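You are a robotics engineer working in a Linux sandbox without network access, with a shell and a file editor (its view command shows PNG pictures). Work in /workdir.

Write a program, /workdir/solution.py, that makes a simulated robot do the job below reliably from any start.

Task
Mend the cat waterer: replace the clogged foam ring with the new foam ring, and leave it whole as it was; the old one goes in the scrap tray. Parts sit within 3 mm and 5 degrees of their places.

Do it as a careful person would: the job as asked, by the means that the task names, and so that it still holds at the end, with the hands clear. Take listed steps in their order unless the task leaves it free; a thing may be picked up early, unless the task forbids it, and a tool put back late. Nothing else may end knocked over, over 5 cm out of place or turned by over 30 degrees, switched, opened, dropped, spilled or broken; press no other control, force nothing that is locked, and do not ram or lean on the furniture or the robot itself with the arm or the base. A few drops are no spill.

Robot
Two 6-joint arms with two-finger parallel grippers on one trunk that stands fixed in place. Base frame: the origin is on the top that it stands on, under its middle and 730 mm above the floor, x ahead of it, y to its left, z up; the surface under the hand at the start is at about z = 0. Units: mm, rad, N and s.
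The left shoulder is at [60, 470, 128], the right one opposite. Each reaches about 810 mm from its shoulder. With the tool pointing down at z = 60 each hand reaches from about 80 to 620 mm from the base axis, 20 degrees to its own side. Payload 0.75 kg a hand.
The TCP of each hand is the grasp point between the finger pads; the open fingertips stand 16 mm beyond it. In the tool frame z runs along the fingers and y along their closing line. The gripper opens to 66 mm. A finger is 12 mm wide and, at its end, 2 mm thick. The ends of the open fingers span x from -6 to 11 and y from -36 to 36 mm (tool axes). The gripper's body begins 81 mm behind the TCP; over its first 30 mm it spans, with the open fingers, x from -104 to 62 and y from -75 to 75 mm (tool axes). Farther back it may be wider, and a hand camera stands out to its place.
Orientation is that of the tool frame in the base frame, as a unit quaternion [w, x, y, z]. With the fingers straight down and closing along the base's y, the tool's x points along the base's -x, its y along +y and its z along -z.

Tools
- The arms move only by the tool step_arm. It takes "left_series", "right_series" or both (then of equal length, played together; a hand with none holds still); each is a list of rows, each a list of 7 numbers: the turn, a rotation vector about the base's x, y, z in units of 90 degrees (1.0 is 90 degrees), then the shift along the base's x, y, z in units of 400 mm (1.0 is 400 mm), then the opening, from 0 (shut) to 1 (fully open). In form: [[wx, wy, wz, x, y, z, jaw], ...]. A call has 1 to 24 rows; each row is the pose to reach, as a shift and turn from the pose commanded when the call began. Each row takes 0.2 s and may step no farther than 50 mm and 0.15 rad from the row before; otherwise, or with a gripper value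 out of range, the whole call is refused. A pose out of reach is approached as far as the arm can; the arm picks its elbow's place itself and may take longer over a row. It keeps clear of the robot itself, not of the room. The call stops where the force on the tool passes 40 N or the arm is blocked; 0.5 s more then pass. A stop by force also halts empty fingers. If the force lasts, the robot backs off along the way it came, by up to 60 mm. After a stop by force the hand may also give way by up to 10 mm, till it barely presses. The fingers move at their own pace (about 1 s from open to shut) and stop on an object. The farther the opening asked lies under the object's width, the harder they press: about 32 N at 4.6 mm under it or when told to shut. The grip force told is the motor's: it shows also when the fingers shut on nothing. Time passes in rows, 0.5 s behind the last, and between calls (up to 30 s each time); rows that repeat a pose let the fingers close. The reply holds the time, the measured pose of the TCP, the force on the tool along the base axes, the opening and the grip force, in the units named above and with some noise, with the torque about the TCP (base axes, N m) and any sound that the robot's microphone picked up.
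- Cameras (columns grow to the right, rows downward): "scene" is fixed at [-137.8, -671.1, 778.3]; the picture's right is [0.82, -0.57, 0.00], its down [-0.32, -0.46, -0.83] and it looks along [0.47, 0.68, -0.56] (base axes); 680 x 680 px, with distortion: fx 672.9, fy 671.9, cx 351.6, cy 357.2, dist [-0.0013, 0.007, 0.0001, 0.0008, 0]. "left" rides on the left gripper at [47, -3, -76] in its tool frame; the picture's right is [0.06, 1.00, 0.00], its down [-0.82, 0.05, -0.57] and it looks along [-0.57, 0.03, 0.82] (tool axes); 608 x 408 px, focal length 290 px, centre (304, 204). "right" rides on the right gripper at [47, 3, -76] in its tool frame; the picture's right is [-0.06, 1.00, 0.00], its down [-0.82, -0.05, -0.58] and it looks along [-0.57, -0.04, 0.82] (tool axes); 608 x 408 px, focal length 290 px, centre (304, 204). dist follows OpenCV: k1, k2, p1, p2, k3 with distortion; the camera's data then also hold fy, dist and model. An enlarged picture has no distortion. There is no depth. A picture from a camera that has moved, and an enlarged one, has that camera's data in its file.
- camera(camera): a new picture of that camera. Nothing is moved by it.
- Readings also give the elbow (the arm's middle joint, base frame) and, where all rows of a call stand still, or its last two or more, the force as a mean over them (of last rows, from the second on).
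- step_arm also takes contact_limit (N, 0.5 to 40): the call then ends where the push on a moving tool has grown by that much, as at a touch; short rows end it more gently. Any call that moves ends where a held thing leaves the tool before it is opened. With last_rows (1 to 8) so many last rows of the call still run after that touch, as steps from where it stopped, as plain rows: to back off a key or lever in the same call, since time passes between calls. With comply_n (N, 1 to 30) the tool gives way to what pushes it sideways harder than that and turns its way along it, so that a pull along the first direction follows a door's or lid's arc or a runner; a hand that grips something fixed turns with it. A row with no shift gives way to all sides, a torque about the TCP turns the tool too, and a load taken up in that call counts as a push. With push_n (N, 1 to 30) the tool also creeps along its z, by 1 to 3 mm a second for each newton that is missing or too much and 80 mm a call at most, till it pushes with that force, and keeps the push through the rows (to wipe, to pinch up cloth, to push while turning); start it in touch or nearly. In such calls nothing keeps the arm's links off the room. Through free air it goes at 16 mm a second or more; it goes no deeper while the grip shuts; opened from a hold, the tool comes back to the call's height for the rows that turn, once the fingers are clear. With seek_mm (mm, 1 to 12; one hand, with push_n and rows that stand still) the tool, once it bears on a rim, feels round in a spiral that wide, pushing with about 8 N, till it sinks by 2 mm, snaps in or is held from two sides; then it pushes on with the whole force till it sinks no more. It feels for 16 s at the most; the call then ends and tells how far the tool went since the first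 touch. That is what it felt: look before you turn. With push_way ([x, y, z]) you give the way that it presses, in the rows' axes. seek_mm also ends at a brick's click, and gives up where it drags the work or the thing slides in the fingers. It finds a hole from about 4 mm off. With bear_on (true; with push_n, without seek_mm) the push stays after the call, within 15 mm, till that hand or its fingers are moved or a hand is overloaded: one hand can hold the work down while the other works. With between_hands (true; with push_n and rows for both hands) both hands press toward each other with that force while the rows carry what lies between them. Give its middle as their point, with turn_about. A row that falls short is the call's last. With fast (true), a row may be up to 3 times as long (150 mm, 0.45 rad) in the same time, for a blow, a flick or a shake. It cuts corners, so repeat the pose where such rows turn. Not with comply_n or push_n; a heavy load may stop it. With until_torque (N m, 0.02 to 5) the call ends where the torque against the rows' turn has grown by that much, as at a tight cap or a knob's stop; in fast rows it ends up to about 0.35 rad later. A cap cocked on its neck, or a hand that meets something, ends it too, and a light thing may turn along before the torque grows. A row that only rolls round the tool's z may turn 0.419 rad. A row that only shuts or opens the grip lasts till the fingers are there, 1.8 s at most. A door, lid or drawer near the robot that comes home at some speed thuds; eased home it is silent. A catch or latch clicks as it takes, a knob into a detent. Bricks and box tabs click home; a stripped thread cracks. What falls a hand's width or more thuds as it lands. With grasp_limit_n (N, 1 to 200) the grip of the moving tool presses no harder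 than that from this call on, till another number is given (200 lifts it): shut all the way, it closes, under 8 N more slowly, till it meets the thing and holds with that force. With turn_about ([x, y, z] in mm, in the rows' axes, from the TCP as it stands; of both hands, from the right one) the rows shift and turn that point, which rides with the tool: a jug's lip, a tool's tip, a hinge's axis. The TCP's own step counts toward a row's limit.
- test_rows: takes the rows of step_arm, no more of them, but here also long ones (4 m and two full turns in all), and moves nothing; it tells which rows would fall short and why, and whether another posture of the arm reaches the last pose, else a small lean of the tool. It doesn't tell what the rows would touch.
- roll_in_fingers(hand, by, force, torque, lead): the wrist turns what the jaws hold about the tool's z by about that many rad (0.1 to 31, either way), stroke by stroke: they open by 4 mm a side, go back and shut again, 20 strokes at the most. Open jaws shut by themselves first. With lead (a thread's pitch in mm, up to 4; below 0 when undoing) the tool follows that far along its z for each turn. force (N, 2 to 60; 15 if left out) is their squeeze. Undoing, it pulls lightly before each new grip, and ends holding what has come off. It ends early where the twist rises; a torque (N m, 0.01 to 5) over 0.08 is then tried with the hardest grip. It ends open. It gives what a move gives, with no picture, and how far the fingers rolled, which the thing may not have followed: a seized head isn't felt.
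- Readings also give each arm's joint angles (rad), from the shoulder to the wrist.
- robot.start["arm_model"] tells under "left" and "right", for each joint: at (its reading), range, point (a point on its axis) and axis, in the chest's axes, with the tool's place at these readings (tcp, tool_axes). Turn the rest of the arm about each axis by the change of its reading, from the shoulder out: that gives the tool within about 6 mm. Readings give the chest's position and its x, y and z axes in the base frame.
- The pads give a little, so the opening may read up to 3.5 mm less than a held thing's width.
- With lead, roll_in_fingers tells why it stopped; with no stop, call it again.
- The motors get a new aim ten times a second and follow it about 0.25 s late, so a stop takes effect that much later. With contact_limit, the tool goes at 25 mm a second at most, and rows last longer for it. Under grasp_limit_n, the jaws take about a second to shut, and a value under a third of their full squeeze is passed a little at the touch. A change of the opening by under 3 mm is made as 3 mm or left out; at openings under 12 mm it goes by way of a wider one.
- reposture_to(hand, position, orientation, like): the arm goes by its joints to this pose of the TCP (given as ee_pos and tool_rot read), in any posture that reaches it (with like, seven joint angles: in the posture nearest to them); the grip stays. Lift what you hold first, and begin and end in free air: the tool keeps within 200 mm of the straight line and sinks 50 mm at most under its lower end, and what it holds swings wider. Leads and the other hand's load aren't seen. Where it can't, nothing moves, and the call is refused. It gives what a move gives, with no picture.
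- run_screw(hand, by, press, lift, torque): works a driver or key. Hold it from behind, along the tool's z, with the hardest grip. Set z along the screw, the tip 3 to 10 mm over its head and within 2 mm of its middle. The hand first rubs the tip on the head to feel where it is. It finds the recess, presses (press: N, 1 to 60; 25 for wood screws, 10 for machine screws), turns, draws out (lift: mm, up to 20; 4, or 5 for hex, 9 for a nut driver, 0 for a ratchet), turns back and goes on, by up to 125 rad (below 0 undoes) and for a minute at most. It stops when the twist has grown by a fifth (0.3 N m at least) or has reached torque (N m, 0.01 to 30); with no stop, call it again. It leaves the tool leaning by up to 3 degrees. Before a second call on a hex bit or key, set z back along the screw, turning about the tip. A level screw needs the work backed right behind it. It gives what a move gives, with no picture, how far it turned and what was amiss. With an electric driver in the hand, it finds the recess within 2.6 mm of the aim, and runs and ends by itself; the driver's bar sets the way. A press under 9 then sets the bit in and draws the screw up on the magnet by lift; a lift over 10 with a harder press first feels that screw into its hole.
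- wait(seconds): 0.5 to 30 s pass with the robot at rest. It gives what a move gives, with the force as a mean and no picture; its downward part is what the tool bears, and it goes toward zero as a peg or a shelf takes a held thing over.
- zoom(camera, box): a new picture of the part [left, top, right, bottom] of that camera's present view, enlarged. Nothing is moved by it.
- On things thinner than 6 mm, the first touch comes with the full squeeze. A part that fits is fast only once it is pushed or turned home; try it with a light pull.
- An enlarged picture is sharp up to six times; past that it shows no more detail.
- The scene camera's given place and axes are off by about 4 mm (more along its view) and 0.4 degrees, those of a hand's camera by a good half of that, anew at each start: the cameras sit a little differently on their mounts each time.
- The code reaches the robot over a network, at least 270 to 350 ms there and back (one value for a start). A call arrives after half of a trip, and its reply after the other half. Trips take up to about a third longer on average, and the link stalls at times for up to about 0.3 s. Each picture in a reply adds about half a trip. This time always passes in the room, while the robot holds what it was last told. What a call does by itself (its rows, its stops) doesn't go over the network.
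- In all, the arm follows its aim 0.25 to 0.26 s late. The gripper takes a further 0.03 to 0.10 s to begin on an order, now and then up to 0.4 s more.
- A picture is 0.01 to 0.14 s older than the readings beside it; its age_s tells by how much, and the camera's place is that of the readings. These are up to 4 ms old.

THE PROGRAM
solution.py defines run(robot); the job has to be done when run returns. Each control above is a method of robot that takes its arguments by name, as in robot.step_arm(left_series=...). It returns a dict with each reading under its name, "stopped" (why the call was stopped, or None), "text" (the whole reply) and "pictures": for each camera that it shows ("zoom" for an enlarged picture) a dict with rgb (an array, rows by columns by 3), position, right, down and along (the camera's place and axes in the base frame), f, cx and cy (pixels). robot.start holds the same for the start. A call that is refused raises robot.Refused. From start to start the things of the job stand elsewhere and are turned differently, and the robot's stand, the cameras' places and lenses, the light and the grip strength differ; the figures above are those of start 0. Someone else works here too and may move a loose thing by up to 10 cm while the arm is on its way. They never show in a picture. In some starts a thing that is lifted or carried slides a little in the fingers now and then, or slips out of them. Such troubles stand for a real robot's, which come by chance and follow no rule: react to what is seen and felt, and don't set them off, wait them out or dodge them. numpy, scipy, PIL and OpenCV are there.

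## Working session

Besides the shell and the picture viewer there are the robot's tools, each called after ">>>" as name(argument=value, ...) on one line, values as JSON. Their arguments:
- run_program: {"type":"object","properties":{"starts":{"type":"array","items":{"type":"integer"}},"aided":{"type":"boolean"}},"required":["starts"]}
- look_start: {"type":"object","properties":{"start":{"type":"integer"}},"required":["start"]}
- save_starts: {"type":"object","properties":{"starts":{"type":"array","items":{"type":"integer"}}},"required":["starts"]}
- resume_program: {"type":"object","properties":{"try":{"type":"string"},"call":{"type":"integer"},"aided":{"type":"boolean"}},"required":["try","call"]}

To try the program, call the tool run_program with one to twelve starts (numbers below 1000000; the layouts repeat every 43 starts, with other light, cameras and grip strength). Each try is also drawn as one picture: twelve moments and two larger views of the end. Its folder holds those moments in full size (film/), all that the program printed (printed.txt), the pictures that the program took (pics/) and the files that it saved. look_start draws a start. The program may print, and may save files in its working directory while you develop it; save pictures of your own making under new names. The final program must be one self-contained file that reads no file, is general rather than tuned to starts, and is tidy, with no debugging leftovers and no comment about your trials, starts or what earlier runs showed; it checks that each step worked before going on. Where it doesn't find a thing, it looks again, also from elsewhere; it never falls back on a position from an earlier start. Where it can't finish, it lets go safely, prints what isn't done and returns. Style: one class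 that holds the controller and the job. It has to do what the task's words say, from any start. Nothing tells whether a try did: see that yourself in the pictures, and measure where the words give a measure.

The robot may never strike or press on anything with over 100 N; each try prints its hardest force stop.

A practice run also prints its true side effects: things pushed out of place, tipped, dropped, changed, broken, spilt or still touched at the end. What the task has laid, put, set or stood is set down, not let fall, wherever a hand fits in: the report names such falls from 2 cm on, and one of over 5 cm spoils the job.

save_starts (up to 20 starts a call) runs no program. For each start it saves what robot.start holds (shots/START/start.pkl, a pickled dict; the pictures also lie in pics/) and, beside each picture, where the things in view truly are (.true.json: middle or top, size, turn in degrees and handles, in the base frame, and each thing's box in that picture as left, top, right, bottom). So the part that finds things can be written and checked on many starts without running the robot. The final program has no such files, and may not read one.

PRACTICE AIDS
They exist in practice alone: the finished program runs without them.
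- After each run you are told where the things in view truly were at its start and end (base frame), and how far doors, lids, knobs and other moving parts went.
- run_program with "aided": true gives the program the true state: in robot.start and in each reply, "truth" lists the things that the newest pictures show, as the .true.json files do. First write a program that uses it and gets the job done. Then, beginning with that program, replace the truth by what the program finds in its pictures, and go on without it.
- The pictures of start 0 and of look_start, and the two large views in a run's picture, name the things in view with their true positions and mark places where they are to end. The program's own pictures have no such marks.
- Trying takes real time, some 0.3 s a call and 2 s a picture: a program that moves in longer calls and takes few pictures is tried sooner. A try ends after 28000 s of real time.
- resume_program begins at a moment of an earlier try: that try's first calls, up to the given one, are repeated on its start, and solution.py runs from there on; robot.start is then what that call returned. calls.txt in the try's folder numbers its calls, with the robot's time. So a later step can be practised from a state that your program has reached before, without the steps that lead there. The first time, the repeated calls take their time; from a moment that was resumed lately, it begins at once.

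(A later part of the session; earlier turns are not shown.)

>>> run_program(starts=[149,150,151,152,153,154,155,156,157,158,159,160])

```text
start 149: the program ran to its end; ended at 832 s after 377 calls; force stops 0; side effects: none; picture: runs/082_start149/film.png
truly, at the start (base frame, mm): new foam ring middle [286.0, -9.0, 25.0], turned 107.0 degrees; filter tray middle [360.0, 150.0, 77.0], turned -90.0 degrees; carbon filter middle [360.0, 150.0, 77.0], turned -90.0 degrees; steel top middle [360.0, 150.0, 91.0], turned -90.0 degrees; riser tube middle [360.0, 150.0, 90.0], turned -90.0 degrees; flower spout middle [360.0, 150.0, 131.0], turned -90.0 degrees; scrap top [310.0, 420.0, 13.0], turned -90.0 degrees; red shorts middle [304.0, -429.0, 34.0], its own corners (two of the hem, then the upper outer ends) [[258.0, -419.0, 1.0], [267.0, -548.0, 1.0], [371.0, -547.0, 5.0], [397.0, -399.0, 2.0]], the middle of its top edge [324.0, -505.0, 1.0], 18% lying open; scrap tray middle [310.0, 420.0, 22.0], turned -90.0 degrees; waterer basin middle [360.0, 150.0, 44.0], turned -90.0 degrees; address label middle [240.0, 660.0, 77.0], turned -90.0 degrees; grey project board middle [360.0, 150.0, 5.0], turned -90.0 degrees; label feeder middle [266.0, 660.0, 40.0], turned -90.0 degrees
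truly, at the end (base frame, mm): filter tray middle [360.0, 151.0, 77.0], turned -90.0 degrees; carbon filter middle [360.0, 151.0, 77.0], turned -90.0 degrees; steel top middle [360.0, 151.0, 91.0], turned -90.0 degrees; flower spout middle [360.0, 151.0, 131.0], turned -90.0 degrees; clogged foam ring middle [312.0, 419.0, 29.0], turned -90.0 degrees; scrap top [310.0, 420.0, 13.0], turned -90.0 degrees; red shorts middle [304.0, -429.0, 34.0], its own corners (two of the hem, then the upper outer ends) [[258.0, -419.0, 1.0], [267.0, -548.0, 1.0], [371.0, -547.0, 5.0], [397.0, -399.0, 2.0]], the middle of its top edge [324.0, -505.0, 1.0], 18% lying open; scrap tray middle [310.0, 420.0, 22.0], turned -90.0 degrees; waterer basin middle [360.0, 151.0, 44.0], turned -90.0 degrees; address label middle [240.0, 660.0, 77.0], turned -90.0 degrees; grey project board middle [360.0, 150.0, 5.0], turned -90.0 degrees; label feeder middle [266.0, 660.0, 40.0], turned -90.0 degrees
truly, parts that move: small brown carton back wall turns from 90 (shut) to 0 (open) degrees: 178 at the start, 178 to 178 on the way, 178 at the end; small brown carton right top flap turns from 90 (shut) to 0 (open) degrees: -0 at the start, -0 to -0 on the way, -0 at the end; small brown carton back top flap turns from 90 (shut) to 0 (open) degrees: 0 at the start, 0 to 0 on the way, 0 at the end
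The new foam ring is not in its place.
The new foam ring had fallen over.
The new foam ring slipped from the fingers.
The waterer is mended.
calls 377 time 831.6

start 150: the program ran to its end; ended at 634 s after 300 calls; force stops 0; side effects: none; picture: runs/082_start150/film.png
truly, at the start (base frame, mm): new foam ring middle [215.0, -56.0, 25.0], turned -81.0 degrees; filter tray middle [360.0, 150.0, 77.0], turned -90.0 degrees; steel top middle [360.0, 150.0, 91.0], turned -90.0 degrees; flower spout middle [360.0, 150.0, 131.0], turned -90.0 degrees; scrap top [310.0, 420.0, 13.0], turned -90.0 degrees; scrap tray middle [310.0, 420.0, 22.0], turned -90.0 degrees; red shorts middle [304.0, -429.0, 34.0], its own corners (two of the hem, then the upper outer ends) [[258.0, -419.0, 1.0], [267.0, -548.0, 1.0], [371.0, -547.0, 5.0], [397.0, -399.0, 2.0]], the middle of its top edge [324.0, -505.0, 1.0], 18% lying open; address label middle [240.0, 660.0, 77.0], turned -90.0 degrees; waterer basin middle [360.0, 150.0, 44.0], turned -90.0 degrees; label feeder middle [266.0, 660.0, 40.0], turned -90.0 degrees; grey project board middle [360.0, 150.0, 5.0], turned -90.0 degrees; toy fish middle [97.0, 615.0, 13.0], turned -5.0 degrees; cat waterer leaflet middle [657.0, 150.0, 133.0], turned -90.0 degrees
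truly, at the end (base frame, mm): filter tray middle [361.0, 151.0, 77.0], turned -90.0 degrees; carbon filter middle [361.0, 150.0, 77.0], turned -90.0 degrees; steel top middle [362.0, 150.0, 91.0], turned -90.0 degrees; flower spout middle [362.0, 150.0, 131.0], turned -90.0 degrees; clogged foam ring middle [312.0, 418.0, 29.0], turned -92.0 degrees; scrap top [310.0, 420.0, 13.0], turned -90.0 degrees; scrap tray middle [310.0, 420.0, 22.0], turned -90.0 degrees; red shorts middle [304.0, -429.0, 34.0], its own corners (two of the hem, then the upper outer ends) [[258.0, -419.0, 1.0], [267.0, -548.0, 1.0], [371.0, -547.0, 5.0], [397.0, -399.0, 2.0]], the middle of its top edge [324.0, -505.0, 1.0], 18% lying open; address label middle [240.0, 660.0, 77.0], turned -90.0 degrees; waterer basin middle [362.0, 150.0, 44.0], turned -91.0 degrees; label feeder middle [266.0, 660.0, 40.0], turned -90.0 degrees; grey project board middle [360.0, 150.0, 5.0], turned -90.0 degrees; toy fish middle [97.0, 615.0, 13.0], turned -5.0 degrees; cat waterer leaflet middle [657.0, 150.0, 133.0], turned -90.0 degrees
The waterer is mended.
calls 300 time 634.0

start 151: the program ran to its end; ended at 702 s after 330 calls; force stops 0; side effects: none; picture: runs/082_start151/film.png
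truly, at the start (base frame, mm): new foam ring middle [234.0, -15.0, 25.0], turned -80.0 degrees; filter tray middle [360.0, 150.0, 77.0], turned -90.0 degrees; carbon filter middle [360.0, 150.0, 77.0], turned -90.0 degrees; steel top middle [360.0, 150.0, 91.0], turned -90.0 degrees; riser tube middle [360.0, 150.0, 90.0], turned -90.0 degrees; flower spout middle [360.0, 150.0, 131.0], turned -90.0 degrees; scrap top [310.0, 420.0, 13.0], turned -90.0 degrees; scrap tray middle [310.0, 420.0, 22.0], turned -90.0 degrees; red shorts middle [304.0, -429.0, 34.0], its own corners (two of the hem, then the upper outer ends) [[258.0, -419.0, 1.0], [267.0, -548.0, 1.0], [371.0, -547.0, 5.0], [397.0, -399.0, 2.0]], the middle of its top edge [324.0, -505.0, 1.0], 18% lying open; address label middle [240.0, 660.0, 77.0], turned -90.0 degrees; waterer basin middle [360.0, 150.0, 44.0], turned -90.0 degrees; label feeder middle [266.0, 660.0, 40.0], turned -90.0 degrees; grey project board middle [360.0, 150.0, 5.0], turned -90.0 degrees; toy fish middle [97.0, 615.0, 13.0], turned -5.0 degrees
truly, at the end (base frame, mm): filter tray middle [360.0, 149.0, 77.0], turned -90.0 degrees; carbon filter middle [360.0, 151.0, 77.0], turned -90.0 degrees; steel top middle [361.0, 150.0, 91.0], turned -90.0 degrees; flower spout middle [360.0, 150.0, 131.0], turned -90.0 degrees; clogged foam ring middle [312.0, 419.0, 29.0], turned -93.0 degrees; scrap top [310.0, 420.0, 13.0], turned -90.0 degrees; red shorts middle [304.0, -429.0, 34.0], its own corners (two of the hem, then the upper outer ends) [[258.0, -419.0, 1.0], [267.0, -548.0, 1.0], [371.0, -547.0, 5.0], [397.0, -399.0, 2.0]], the middle of its top edge [324.0, -505.0, 1.0], 18% lying open; scrap tray middle [310.0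, 420.0, 22.0], turned -90.0 degrees; address label middle [240.0, 660.0, 77.0], turned -90.0 degrees; waterer basin middle [360.0, 150.0, 44.0], turned -90.0 degrees; label feeder middle [266.0, 660.0, 40.0], turned -90.0 degrees; grey project board middle [360.0, 150.0, 5.0], turned -90.0 degrees; toy fish middle [97.0, 615.0, 13.0], turned -5.0 degrees
truly, parts that move: small brown carton right top flap turns from 90 (shut) to 0 (open) degrees: -0 at the start, -0 to -0 on the way, -0 at the end; small brown carton back top flap turns from 90 (shut) to 0 (open) degrees: 0 at the start, 0 to 0 on the way, 0 at the end; small brown carton back wall turns from 90 (shut) to 0 (open) degrees: 178 at the start, 178 to 178 on the way, 178 at the end
The new foam ring is no longer where it was.
The waterer is mended.
calls 330 time 701.8

start 152: the program ran to its end; ended at 703 s after 328 calls; force stops 0; side effects: none; picture: runs/082_start152/film.png
truly, at the start (base frame, mm): new foam ring middle [313.0, -131.0, 25.0], turned 81.0 degrees; filter tray middle [360.0, 150.0, 77.0], turned -90.0 degrees; carbon filter middle [360.0, 150.0, 77.0], turned -90.0 degrees; steel top middle [360.0, 150.0, 91.0], turned -90.0 degrees; riser tube middle [360.0, 150.0, 90.0], turned -90.0 degrees; flower spout middle [360.0, 150.0, 131.0], turned -90.0 degrees; scrap top [310.0, 420.0, 13.0], turned -90.0 degrees; red shorts middle [304.0, -429.0, 34.0], its own corners (two of the hem, then the upper outer ends) [[258.0, -419.0, 1.0], [267.0, -548.0, 1.0], [371.0, -547.0, 5.0], [397.0, -399.0, 2.0]], the middle of its top edge [324.0, -505.0, 1.0], 18% lying open; scrap tray middle [310.0, 420.0, 22.0], turned -90.0 degrees; waterer basin middle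 [360.0, 150.0, 44.0], turned -90.0 degrees; grey project board middle [360.0, 150.0, 5.0], turned -90.0 degrees; address label middle [240.0, 660.0, 77.0], turned -90.0 degrees; label feeder middle [266.0, 660.0, 40.0], turned -90.0 degrees; cat waterer leaflet middle [657.0, 150.0, 133.0], turned -90.0 degrees
truly, at the end (base frame, mm): filter tray middle [360.0, 152.0, 77.0], turned -91.0 degrees; carbon filter middle [360.0, 151.0, 77.0], turned -88.0 degrees; steel top middle [361.0, 150.0, 91.0], turned -90.0 degrees; flower spout middle [360.0, 151.0, 131.0], turned -90.0 degrees; clogged foam ring middle [313.0, 418.0, 29.0], turned -104.0 degrees; scrap top [310.0, 420.0, 13.0], turned -90.0 degrees; red shorts middle [304.0, -429.0, 34.0], its own corners (two of the hem, then the upper outer ends) [[258.0, -419.0, 1.0], [267.0, -548.0, 1.0], [371.0, -547.0, 5.0], [397.0, -399.0, 2.0]], the middle of its top edge [324.0, -505.0, 1.0], 18% lying open; scrap tray middle [310.0, 420.0, 22.0], turned -90.0 degrees; waterer basin middle [360.0, 151.0, 44.0], turned -90.0 degrees; grey project board middle [360.0, 150.0, 5.0], turned -90.0 degrees; address label middle [240.0, 660.0, 77.0], turned -90.0 degrees; label feeder middle [266.0, 660.0, 40.0], turned -90.0 degrees; cat waterer leaflet middle [657.0, 150.0, 133.0], turned -90.0 degrees
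The clogged foam ring slipped from the fingers.
The waterer is mended.
calls 328 time 702.8

start 153: the program ran to its end; ended at 710 s after 339 calls; force stops 0; side effects: none; picture: runs/082_start153/film.png
truly, at the start (base frame, mm): new foam ring middle [236.0, -81.0, 25.0], turned 73.0 degrees; filter tray middle [360.0, 150.0, 77.0], turned -90.0 degrees; carbon filter middle [360.0, 150.0, 77.0], turned -90.0 degrees; steel top middle [360.0, 150.0, 91.0], turned -90.0 degrees; riser tube middle [360.0, 150.0, 90.0], turned -90.0 degrees; flower spout middle [360.0, 150.0, 131.0], turned -90.0 degrees; scrap top [310.0, 420.0, 13.0], turned -90.0 degrees; red shorts middle [304.0, -429.0, 34.0], its own corners (two of the hem, then the upper outer ends) [[258.0, -419.0, 1.0], [267.0, -548.0, 1.0], [371.0, -547.0, 5.0], [397.0, -399.0, 2.0]], the middle of its top edge [324.0, -505.0, 1.0], 18% lying open; waterer basin middle [360.0, 150.0, 44.0], turned -90.0 degrees; scrap tray middle [310.0, 420.0, 22.0], turned -90.0 degrees; grey project board middle [360.0, 150.0, 5.0], turned -90.0 degrees; address label middle [240.0, 660.0, 77.0], turned -90.0 degrees
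truly, at the end (base frame, mm): filter tray middle [359.0, 152.0, 77.0], turned -91.0 degrees; carbon filter middle [359.0, 152.0, 77.0], turned -90.0 degrees; steel top middle [359.0, 150.0, 91.0], turned -90.0 degrees; flower spout middle [359.0, 151.0, 131.0], turned -90.0 degrees; clogged foam ring middle [311.0, 416.0, 29.0], turned -93.0 degrees; scrap top [310.0, 420.0, 13.0], turned -90.0 degrees; red shorts middle [304.0, -429.0, 34.0], its own corners (two of the hem, then the upper outer ends) [[258.0, -419.0, 1.0], [267.0, -548.0, 1.0], [371.0, -547.0, 5.0], [397.0, -399.0, 2.0]], the middle of its top edge [324.0, -505.0, 1.0], 18% lying open; waterer basin middle [359.0, 151.0, 44.0], turned -90.0 degrees; scrap tray middle [310.0, 420.0, 22.0], turned -90.0 degrees; grey project board middle [360.0, 150.0, 5.0], turned -90.0 degrees; cat waterer leaflet middle [657.0, 150.0, 133.0], turned -90.0 degrees; address label middle [240.0, 660.0, 77.0], turned -90.0 degrees
The grip on the carbon filter failed.
The waterer is mended.
calls 339 time 710.2

start 154: the program ran to its end; ended at 674 s after 303 calls; force stops 0; side effects: none; picture: runs/082_start154/film.png
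truly, at the start (base frame, mm): new foam ring middle [232.0, -44.0, 25.0], turned -64.0 degrees; filter tray middle [360.0, 150.0, 77.0], turned -90.0 degrees; carbon filter middle [360.0, 150.0, 77.0], turned -90.0 degrees; steel top middle [360.0, 150.0, 91.0], turned -90.0 degrees; riser tube middle [360.0, 150.0, 90.0], turned -90.0 degrees; flower spout middle [360.0, 150.0, 131.0], turned -90.0 degrees; scrap top [310.0, 420.0, 13.0], turned -90.0 degrees; scrap tray middle [310.0, 420.0, 22.0], turned -90.0 degrees; red shorts middle [304.0, -429.0, 34.0], its own corners (two of the hem, then the upper outer ends) [[258.0, -419.0, 1.0], [267.0, -548.0, 1.0], [371.0, -547.0, 5.0], [397.0, -399.0, 2.0]], the middle of its top edge [324.0, -505.0, 1.0], 18% lying open; waterer basin middle [360.0, 150.0, 44.0], turned -90.0 degrees; grey project board middle [360.0, 150.0, 5.0], turned -90.0 degrees; address label middle [240.0, 660.0, 77.0], turned -90.0 degrees; label feeder middle [266.0, 660.0, 40.0], turned -90.0 degrees; cat waterer leaflet middle [657.0, 150.0, 133.0], turned -90.0 degrees; toy fish middle [97.0, 615.0, 13.0], turned -5.0 degrees
truly, at the end (base frame, mm): filter tray middle [360.0, 150.0, 77.0], turned -90.0 degrees; carbon filter middle [360.0, 149.0, 77.0], turned -90.0 degrees; steel top middle [361.0, 149.0, 91.0], turned -90.0 degrees; flower spout middle [360.0, 150.0, 131.0], turned -90.0 degrees; clogged foam ring middle [311.0, 419.0, 29.0], turned -92.0 degrees; scrap top [310.0, 420.0, 13.0], turned -90.0 degrees; scrap tray middle [310.0, 420.0, 22.0], turned -90.0 degrees; red shorts middle [304.0, -429.0, 34.0], its own corners (two of the hem, then the upper outer ends) [[258.0, -419.0, 1.0], [267.0, -548.0, 1.0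], [371.0, -547.0, 5.0], [397.0, -399.0, 2.0]], the middle of its top edge [324.0, -505.0, 1.0], 18% lying open; waterer basin middle [360.0, 150.0, 44.0], turned -90.0 degrees; grey project board middle [360.0, 150.0, 5.0], turned -90.0 degrees; address label middle [240.0, 660.0, 77.0], turned -90.0 degrees; label feeder middle [266.0, 660.0, 40.0], turned -90.0 degrees; cat waterer leaflet middle [657.0, 150.0, 133.0], turned -90.0 degrees; toy fish middle [97.0, 615.0, 13.0], turned -5.0 degrees
truly, parts that move: small brown carton right top flap turns from 90 (shut) to 0 (open) degrees: -0 at the start, -0 to -0 on the way, -0 at the end; small brown carton back top flap turns from 90 (shut) to 0 (open) degrees: 0 at the start, 0 to 0 on the way, 0 at the end; small brown carton right wall turns from 90 (shut) to 0 (open) degrees: 2 at the start, 2 to 2 on the way, 2 at the end
The waterer is mended.
calls 303 time 673.8

start 155: the program ran to its end; ended at 710 s after 328 calls; force stops 0; side effects: none; picture: runs/082_start155/film.png
truly, at the start (base frame, mm): new foam ring middle [285.0, -63.0, 25.0], turned -143.0 degrees; filter tray middle [360.0, 150.0, 77.0], turned -90.0 degrees; carbon filter middle [360.0, 150.0, 77.0], turned -90.0 degrees; steel top middle [360.0, 150.0, 91.0], turned -90.0 degrees; riser tube middle [360.0, 150.0, 90.0], turned -90.0 degrees; flower spout middle [360.0, 150.0, 131.0], turned -90.0 degrees; scrap top [310.0, 420.0, 13.0], turned -90.0 degrees; red shorts middle [304.0, -429.0, 34.0], its own corners (two of the hem, then the upper outer ends) [[258.0, -419.0, 1.0], [267.0, -548.0, 1.0], [371.0, -547.0, 5.0], [397.0, -399.0, 2.0]], the middle of its top edge [324.0, -505.0, 1.0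], 18% lying open; scrap tray middle [310.0, 420.0, 22.0], turned -90.0 degrees; waterer basin middle [360.0, 150.0, 44.0], turned -90.0 degrees; address label middle [240.0, 660.0, 77.0], turned -90.0 degrees; grey project board middle [360.0, 150.0, 5.0], turned -90.0 degrees; label feeder middle [266.0, 660.0, 40.0], turned -90.0 degrees
truly, at the end (base frame, mm): filter tray middle [359.0, 151.0, 77.0], turned -90.0 degrees; carbon filter middle [360.0, 150.0, 77.0], turned -90.0 degrees; steel top middle [361.0, 149.0, 91.0], turned -90.0 degrees; flower spout middle [360.0, 150.0, 131.0], turned -90.0 degrees; clogged foam ring middle [311.0, 418.0, 29.0], turned -101.0 degrees; scrap top [310.0, 420.0, 13.0], turned -90.0 degrees; red shorts middle [304.0, -429.0, 34.0], its own corners (two of the hem, then the upper outer ends) [[258.0, -419.0, 1.0], [267.0, -548.0, 1.0], [371.0, -547.0, 5.0], [397.0, -399.0, 2.0]], the middle of its top edge [324.0, -505.0, 1.0], 18% lying open; scrap tray middle [310.0, 420.0, 22.0], turned -90.0 degrees; waterer basin middle [360.0, 150.0, 44.0], turned -90.0 degrees; address label middle [240.0, 660.0, 77.0], turned -90.0 degrees; grey project board middle [360.0, 150.0, 5.0], turned -90.0 degrees; label feeder middle [266.0, 660.0, 40.0], turned -90.0 degrees
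truly, parts that move: small brown carton right top flap turns from 90 (shut) to 0 (open) degrees: -0 at the start, -0 to -0 on the way, -0 at the end; small brown carton back top flap turns from 90 (shut) to 0 (open) degrees: 0 at the start, 0 to 0 on the way, 0 at the end
The carbon filter slipped from the fingers.
The new foam ring is no longer where it was.
The waterer is mended.
calls 328 time 709.4

start 156: the program ran to its end; ended at 654 s after 305 calls; force stops 0; side effects: none; picture: runs/082_start156/film.png
truly, at the start (base frame, mm): new foam ring middle [263.0, -99.0, 25.0], turned 158.0 degrees; filter tray middle [360.0, 150.0, 77.0], turned -90.0 degrees; steel top middle [360.0, 150.0, 91.0], turned -90.0 degrees; flower spout middle [360.0, 150.0, 131.0], turned -90.0 degrees; scrap top [310.0, 420.0, 13.0], turned -90.0 degrees; scrap tray middle [310.0, 420.0, 22.0], turned -90.0 degrees; red shorts middle [304.0, -429.0, 34.0], its own corners (two of the hem, then the upper outer ends) [[258.0, -419.0, 1.0], [267.0, -548.0, 1.0], [371.0, -547.0, 5.0], [397.0, -399.0, 2.0]], the middle of its top edge [324.0, -505.0, 1.0], 18% lying open; waterer basin middle [360.0, 150.0, 44.0], turned -90.0 degrees; address label middle [240.0, 660.0, 77.0], turned -90.0 degrees; grey project board middle [360.0, 150.0, 5.0], turned -90.0 degrees; label feeder middle [266.0, 660.0, 40.0], turned -90.0 degrees; cat waterer leaflet middle [657.0, 150.0, 133.0], turned -90.0 degrees; toy fish middle [97.0, 615.0, 13.0], turned -5.0 degrees
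truly, at the end (base frame, mm): filter tray middle [359.0, 151.0, 77.0], turned -90.0 degrees; carbon filter middle [360.0, 152.0, 77.0], turned -90.0 degrees; steel top middle [360.0, 151.0, 91.0], turned -90.0 degrees; flower spout middle [359.0, 151.0, 131.0], turned -90.0 degrees; clogged foam ring middle [311.0, 420.0, 29.0], turned -90.0 degrees; scrap top [310.0, 420.0, 13.0], turned -90.0 degrees; scrap tray middle [310.0, 420.0, 22.0], turned -90.0 degrees; red shorts middle [304.0, -429.0, 34.0], its own corners (two of the hem, then the upper outer ends) [[258.0, -419.0, 1.0], [267.0, -548.0, 1.0], [371.0, -547.0, 5.0], [397.0, -399.0, 2.0]], the middle of its top edge [324.0, -505.0, 1.0], 18% lying open; waterer basin middle [359.0, 151.0, 44.0], turned -90.0 degrees; address label middle [240.0, 660.0, 77.0], turned -90.0 degrees; label feeder middle [266.0, 660.0, 40.0], turned -90.0 degrees; grey project board middle [360.0, 150.0, 5.0], turned -90.0 degrees; cat waterer leaflet middle [657.0, 150.0, 133.0], turned -90.0 degrees; toy fish middle [97.0, 615.0, 13.0], turned -5.0 degrees
The riser tube is no longer where it was.
The waterer is mended.
calls 305 time 654.0

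start 157: the program ran to its end; ended at 624 s after 289 calls; force stops 0; side effects: none; picture: runs/082_start157/film.png
truly, at the start (base frame, mm): new foam ring middle [231.0, -35.0, 25.0], turned 90.0 degrees; filter tray middle [360.0, 150.0, 77.0], turned -90.0 degrees; carbon filter middle [360.0, 150.0, 77.0], turned -90.0 degrees; steel top middle [360.0, 150.0, 91.0], turned -90.0 degrees; riser tube middle [360.0, 150.0, 90.0], turned -90.0 degrees; flower spout middle [360.0, 150.0, 131.0], turned -90.0 degrees; scrap top [310.0, 420.0, 13.0], turned -90.0 degrees; red shorts middle [304.0, -429.0, 34.0], its own corners (two of the hem, then the upper outer ends) [[258.0, -419.0, 1.0], [267.0, -548.0, 1.0], [371.0, -547.0, 5.0], [397.0, -399.0, 2.0]], the middle of its top edge [324.0, -505.0, 1.0], 18% lying open; waterer basin middle [360.0, 150.0, 44.0], turned -90.0 degrees; scrap tray middle [310.0, 420.0, 22.0], turned -90.0 degrees; grey project board middle [360.0, 150.0, 5.0], turned -90.0 degrees
truly, at the end (base frame, mm): filter tray middle [360.0, 150.0, 77.0], turned -90.0 degrees; carbon filter middle [361.0, 150.0, 77.0], turned -90.0 degrees; steel top middle [361.0, 150.0, 91.0], turned -90.0 degrees; flower spout middle [360.0, 150.0, 131.0], turned -90.0 degrees; clogged foam ring middle [311.0, 421.0, 29.0], turned -93.0 degrees; scrap top [310.0, 420.0, 13.0], turned -90.0 degrees; red shorts middle [304.0, -429.0, 34.0], its own corners (two of the hem, then the upper outer ends) [[258.0, -419.0, 1.0], [267.0, -548.0, 1.0], [371.0, -547.0, 5.0], [397.0, -399.0, 2.0]], the middle of its top edge [324.0, -505.0, 1.0], 18% lying open; waterer basin middle [360.0, 150.0, 44.0], turned -90.0 degrees; scrap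 tray middle [310.0, 420.0, 22.0], turned -90.0 degrees; grey project board middle [360.0, 150.0, 5.0], turned -90.0 degrees
truly, parts that move: small brown carton back top flap turns from 90 (shut) to 0 (open) degrees: 0 at the start, 0 to 0 on the way, 0 at the end; small brown carton back wall turns from 90 (shut) to 0 (open) degrees: 178 at the start, 178 to 178 on the way, 178 at the end
The waterer is mended.
calls 289 time 624.2

start 158: the program ran to its end; ended at 810 s after 373 calls; force stops 0; side effects: none; picture: runs/082_start158/film.png
truly, at the start (base frame, mm): new foam ring middle [260.0, 6.0, 25.0], turned -158.0 degrees; filter tray middle [360.0, 150.0, 77.0], turned -90.0 degrees; carbon filter middle [360.0, 150.0, 77.0], turned -90.0 degrees; steel top middle [360.0, 150.0, 91.0], turned -90.0 degrees; riser tube middle [360.0, 150.0, 90.0], turned -90.0 degrees; flower spout middle [360.0, 150.0, 131.0], turned -90.0 degrees; scrap top [310.0, 420.0, 13.0], turned -90.0 degrees; red shorts middle [304.0, -429.0, 34.0], its own corners (two of the hem, then the upper outer ends) [[258.0, -419.0, 1.0], [267.0, -548.0, 1.0], [371.0, -547.0, 5.0], [397.0, -399.0, 2.0]], the middle of its top edge [324.0, -505.0, 1.0], 18% lying open; scrap tray middle [310.0, 420.0, 22.0], turned -90.0 degrees; waterer basin middle [360.0, 150.0, 44.0], turned -90.0 degrees; grey project board middle [360.0, 150.0, 5.0], turned -90.0 degrees; address label middle [240.0, 660.0, 77.0], turned -90.0 degrees; label feeder middle [266.0, 660.0, 40.0], turned -90.0 degrees
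truly, at the end (base frame, mm): filter tray middle [360.0, 150.0, 77.0], turned -90.0 degrees; carbon filter middle [360.0, 150.0, 77.0], turned -90.0 degrees; steel top middle [361.0, 149.0, 91.0], turned -90.0 degrees; flower spout middle [360.0, 150.0, 131.0], turned -90.0 degrees; clogged foam ring middle [311.0, 419.0, 29.0], turned -91.0 degrees; scrap top [310.0, 420.0, 13.0], turned -90.0 degrees; red shorts middle [304.0, -429.0, 34.0], its own corners (two of the hem, then the upper outer ends) [[258.0, -419.0, 1.0], [267.0, -548.0, 1.0], [371.0, -547.0, 5.0], [397.0, -399.0, 2.0]], the middle of its top edge [324.0, -505.0, 1.0], 18% lying open; scrap tray middle [310.0, 420.0, 22.0], turned -90.0 degrees; waterer basin middle [360.0, 150.0, 44.0], turned -91.0 degrees; grey project board middle [360.0, 150.0, 5.0], turned -90.0 degrees; address label middle [240.0, 660.0, 77.0], turned -90.0 degrees; label feeder middle [266.0, 660.0, 40.0], turned -90.0 degrees
truly, parts that move: small brown carton right top flap turns from 90 (shut) to 0 (open) degrees: -0 at the start, -0 to -0 on the way, -0 at the end; small brown carton back top flap turns from 90 (shut) to 0 (open) degrees: 0 at the start, 0 to 0 on the way, 0 at the end; small brown carton right wall turns from 90 (shut) to 0 (open) degrees: 2 at the start, 2 to 2 on the way, 2 at the end
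The steel top is no longer where it was.
The waterer is mended.
calls 373 time 810.2

start 159: the program ran to its end; ended at 619 s after 292 calls; force stops 0; side effects: none; picture: runs/082_start159/film.png
truly, at the start (base frame, mm): new foam ring middle [259.0, 10.0, 25.0], turned 28.0 degrees; filter tray middle [360.0, 150.0, 77.0], turned -90.0 degrees; carbon filter middle [360.0, 150.0, 77.0], turned -90.0 degrees; steel top middle [360.0, 150.0, 91.0], turned -90.0 degrees; riser tube middle [360.0, 150.0, 90.0], turned -90.0 degrees; flower spout middle [360.0, 150.0, 131.0], turned -90.0 degrees; scrap top [310.0, 420.0, 13.0], turned -90.0 degrees; scrap tray middle [310.0, 420.0, 22.0], turned -90.0 degrees; red shorts middle [304.0, -429.0, 34.0], its own corners (two of the hem, then the upper outer ends) [[258.0, -419.0, 1.0], [267.0, -548.0, 1.0], [371.0, -547.0, 5.0], [397.0, -399.0, 2.0]], the middle of its top edge [324.0, -505.0, 1.0], 18% lying open; waterer basin middle [360.0, 150.0, 44.0], turned -90.0 degrees; grey project board middle [360.0, 150.0, 5.0], turned -90.0 degrees; address label middle [240.0, 660.0, 77.0], turned -90.0 degrees; label feeder middle [266.0, 660.0, 40.0], turned -90.0 degrees; cat waterer leaflet middle [657.0, 150.0, 133.0], turned -90.0 degrees; toy fish middle [97.0, 615.0, 13.0], turned -5.0 degrees
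truly, at the end (base frame, mm): filter tray middle [359.0, 151.0, 77.0], turned -90.0 degrees; carbon filter middle [360.0, 152.0, 77.0], turned -90.0 degrees; steel top middle [360.0, 150.0, 91.0], turned -90.0 degrees; flower spout middle [360.0, 151.0, 131.0], turned -90.0 degrees; clogged foam ring middle [309.0, 419.0, 29.0], turned -89.0 degrees; scrap top [310.0, 420.0, 13.0], turned -90.0 degrees; scrap tray middle [310.0, 420.0, 22.0], turned -90.0 degrees; red shorts middle [304.0, -429.0, 34.0], its own corners (two of the hem, then the upper outer ends) [[258.0, -419.0, 1.0], [267.0, -548.0, 1.0], [371.0, -547.0, 5.0], [397.0, -399.0, 2.0]], the middle of its top edge [324.0, -505.0, 1.0], 18% lying open; waterer basin middle [360.0, 151.0, 44.0], turned -90.0 degrees; grey project board middle [360.0, 150.0, 5.0], turned -90.0 degrees; address label middle [240.0, 660.0, 77.0], turned -90.0 degrees; label feeder middle [266.0, 660.0, 40.0], turned -90.0 degrees; cat waterer leaflet middle [657.0, 150.0, 133.0], turned -90.0 degrees; toy fish middle [97.0, 615.0, 13.0], turned -5.0 degrees
truly, parts that move: small brown carton back top flap turns from 90 (shut) to 0 (open) degrees: 0 at the start, 0 to 0 on the way, 0 at the end; small brown carton back wall turns from 90 (shut) to 0 (open) degrees: 178 at the start, 178 to 178 on the way, 178 at the end
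The waterer is mended.
calls 292 time 618.9

start 160: the program ran to its end; ended at 648 s after 310 calls; force stops 0; side effects: none; picture: runs/082_start160/film.png
truly, at the start (base frame, mm): new foam ring middle [222.0, -93.0, 25.0], turned -105.0 degrees; filter tray middle [360.0, 150.0, 77.0], turned -90.0 degrees; carbon filter middle [360.0, 150.0, 77.0], turned -90.0 degrees; steel top middle [360.0, 150.0, 91.0], turned -90.0 degrees; riser tube middle [360.0, 150.0, 90.0], turned -90.0 degrees; flower spout middle [360.0, 150.0, 131.0], turned -90.0 degrees; scrap top [310.0, 420.0, 13.0], turned -90.0 degrees; scrap tray middle [310.0, 420.0, 22.0], turned -90.0 degrees; red shorts middle [304.0, -429.0, 34.0], its own corners (two of the hem, then the upper outer ends) [[258.0, -419.0, 1.0], [267.0, -548.0, 1.0], [371.0, -547.0, 5.0], [397.0, -399.0, 2.0]], the middle of its top edge [324.0, -505.0, 1.0], 18% lying open; waterer basin middle [360.0, 150.0, 44.0], turned -90.0 degrees; grey project board middle [360.0, 150.0, 5.0], turned -90.0 degrees; address label middle [240.0, 660.0, 77.0], turned -90.0 degrees; label feeder middle [266.0, 660.0, 40.0], turned -90.0 degrees; toy fish middle [97.0, 615.0, 13.0], turned -5.0 degrees
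truly, at the end (base frame, mm): filter tray middle [360.0, 151.0, 77.0], turned -90.0 degrees; carbon filter middle [359.0, 150.0, 77.0], turned -90.0 degrees; steel top middle [359.0, 151.0, 91.0], turned -90.0 degrees; flower spout middle [360.0, 150.0, 131.0], turned -90.0 degrees; clogged foam ring middle [311.0, 415.0, 29.0], turned -90.0 degrees; scrap top [310.0, 420.0, 13.0], turned -90.0 degrees; scrap tray middle [310.0, 420.0, 22.0], turned -90.0 degrees; red shorts middle [304.0, -429.0, 34.0], its own corners (two of the hem, then the upper outer ends) [[258.0, -419.0, 1.0], [267.0, -548.0, 1.0], [371.0, -547.0, 5.0], [397.0, -399.0, 2.0]], the middle of its top edge [324.0, -505.0, 1.0], 18% lying open; waterer basin middle [360.0, 150.0, 44.0], turned -90.0 degrees; grey project board middle [360.0, 150.0, 5.0], turned -90.0 degrees; address label middle [240.0, 660.0, 77.0], turned -90.0 degrees; label feeder middle [266.0, 660.0, 40.0], turned -90.0 degrees; toy fish middle [97.0, 615.0, 13.0], turned -5.0 degrees
The waterer is mended.
calls 310 time 648.0
```

```bash
cd /workdir && ls && cat build.sh && wc -l src/*.py && ls runs 2>/dev/null | tail -20
```

```text
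__pycache__
an.py
arm.py
b1.py
b2.py
b3.py
b4.py
b5.py
ba.py
ba2.py
ba3.py
ba4.py
bm.py
bs.py
build.sh
cache
cb.py
cb2.py
cb3.py
cb4.py
chk.py
cl2.py
cl96.npy
cm.py
cm2.py
cm3.py
cn.py
cn2.py
cn3.py
devlib.py
devlib2.py
dj.py
dr.py
dr2.py
e1.py
e10.py
e11.py
e12.py
e13.py
e2.py
e3.py
e4.py
e5.py
e6.py
e7.py
e8.py
e9.py
ed.py
ev.py
exp.py
explib.py
f1.py
f2.py
f3.py
fa1.py
fa2.py
fa3.py
fa4.py
fa5.py
fa6.py
fa7.py
final.py
final_070.py
fl1.py
fl2.py
fr.py
fs.py
g1.py
g2.py
geo.py
hd.py
k1.py
lib.py
m.png
m1.py
mont.py
o.png
o1.py
o2.py
o3.py
pi.py
pics
pj.py
plans.txt
po.py
qs.py
rf.py
rg.py
rp.py
rt.py
runs
shots
sim0.py
sl.py
solution.py
src
src_026
src_027
src_029
src_030
src_031
src_034
src_035
src_041
src_042
src_045
src_051
src_053
src_055
src_059
src_065
src_069
src_070
src_074
src_081
st.sh
start0
summ.py
t60.py
t61.py
t67.py
t83.py
t96.py
t_anch.py
t_anch2.py
t_anch3.py
t_anch4.py
t_cam.py
t_disc.py
t_fall.py
t_mv.py
t_pump.py
t_pump2.py
t_pump3.py
t_scene.py
t_spot.py
t_tip.py
tail1.py
tail2.py
tail3.py
tr.sh
vis.py
vw.py
x1.py
#!/bin/bash
# usage: build.sh [final | 'python tail']
cd /workdir
cat src/a_base.py src/b_parts.py src/c_vision.py src/d_arm.py src/e_job.py > final.py
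if [ "$1" = final ]; then cp final.py solution.py; else cat final.py src/z_dev.py > solution.py; echo "${1:-def run(robot): dev(robot)}" >> solution.py; fi
python3 -m py_compile solution.py
python3 chk.py
   74 src/a_base.py
  141 src/b_parts.py
  288 src/c_vision.py
  142 src/d_arm.py
  855 src/e_job.py
  205 src/z_dev.py
 1705 total
080_start1
080_start2
080_start3
080_start4
081_start1
081_start3
081_start5
081_start6
082_start149
082_start150
082_start151
082_start152
082_start153
082_start154
082_start155
082_start156
082_start157
082_start158
082_start159
082_start160
```

```bash
cd /workdir && cat tr.sh && head -c 6000 runs/082_start149/printed.txt; echo; ls runs/082_start149 | head
```

```text
#!/bin/bash
# tr.sh run from to : compact trace
awk -v a=${2:-0} -v b=${3:-99999} '{n=($1+0>0)?$1+0:n} n>=a && n<=b' /workdir/runs/$1*/trace.txt | grep -v '^  File\|^    [a-z~^]' | sed 's/take_off\///; s/true yaw/ty/; s/scrap_old_ring\///; s/put_on\///; s/  see locate/ see/; s/  see refine/ ref/; s/\/move / /; s/; the commanded.*//; s/ (\(left\|right\) hand)//; s/  */ /g; s/\[ /[/g' | cut -c1-170
The new foam ring is not in its place.
The new foam ring had fallen over.
The new foam ring slipped from the fingers.
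The waterer is mended.
calls 377 time 831.6

calls.txt
film
film.png
log.pkl
pics
printed.txt
solution.py
trace.txt
```

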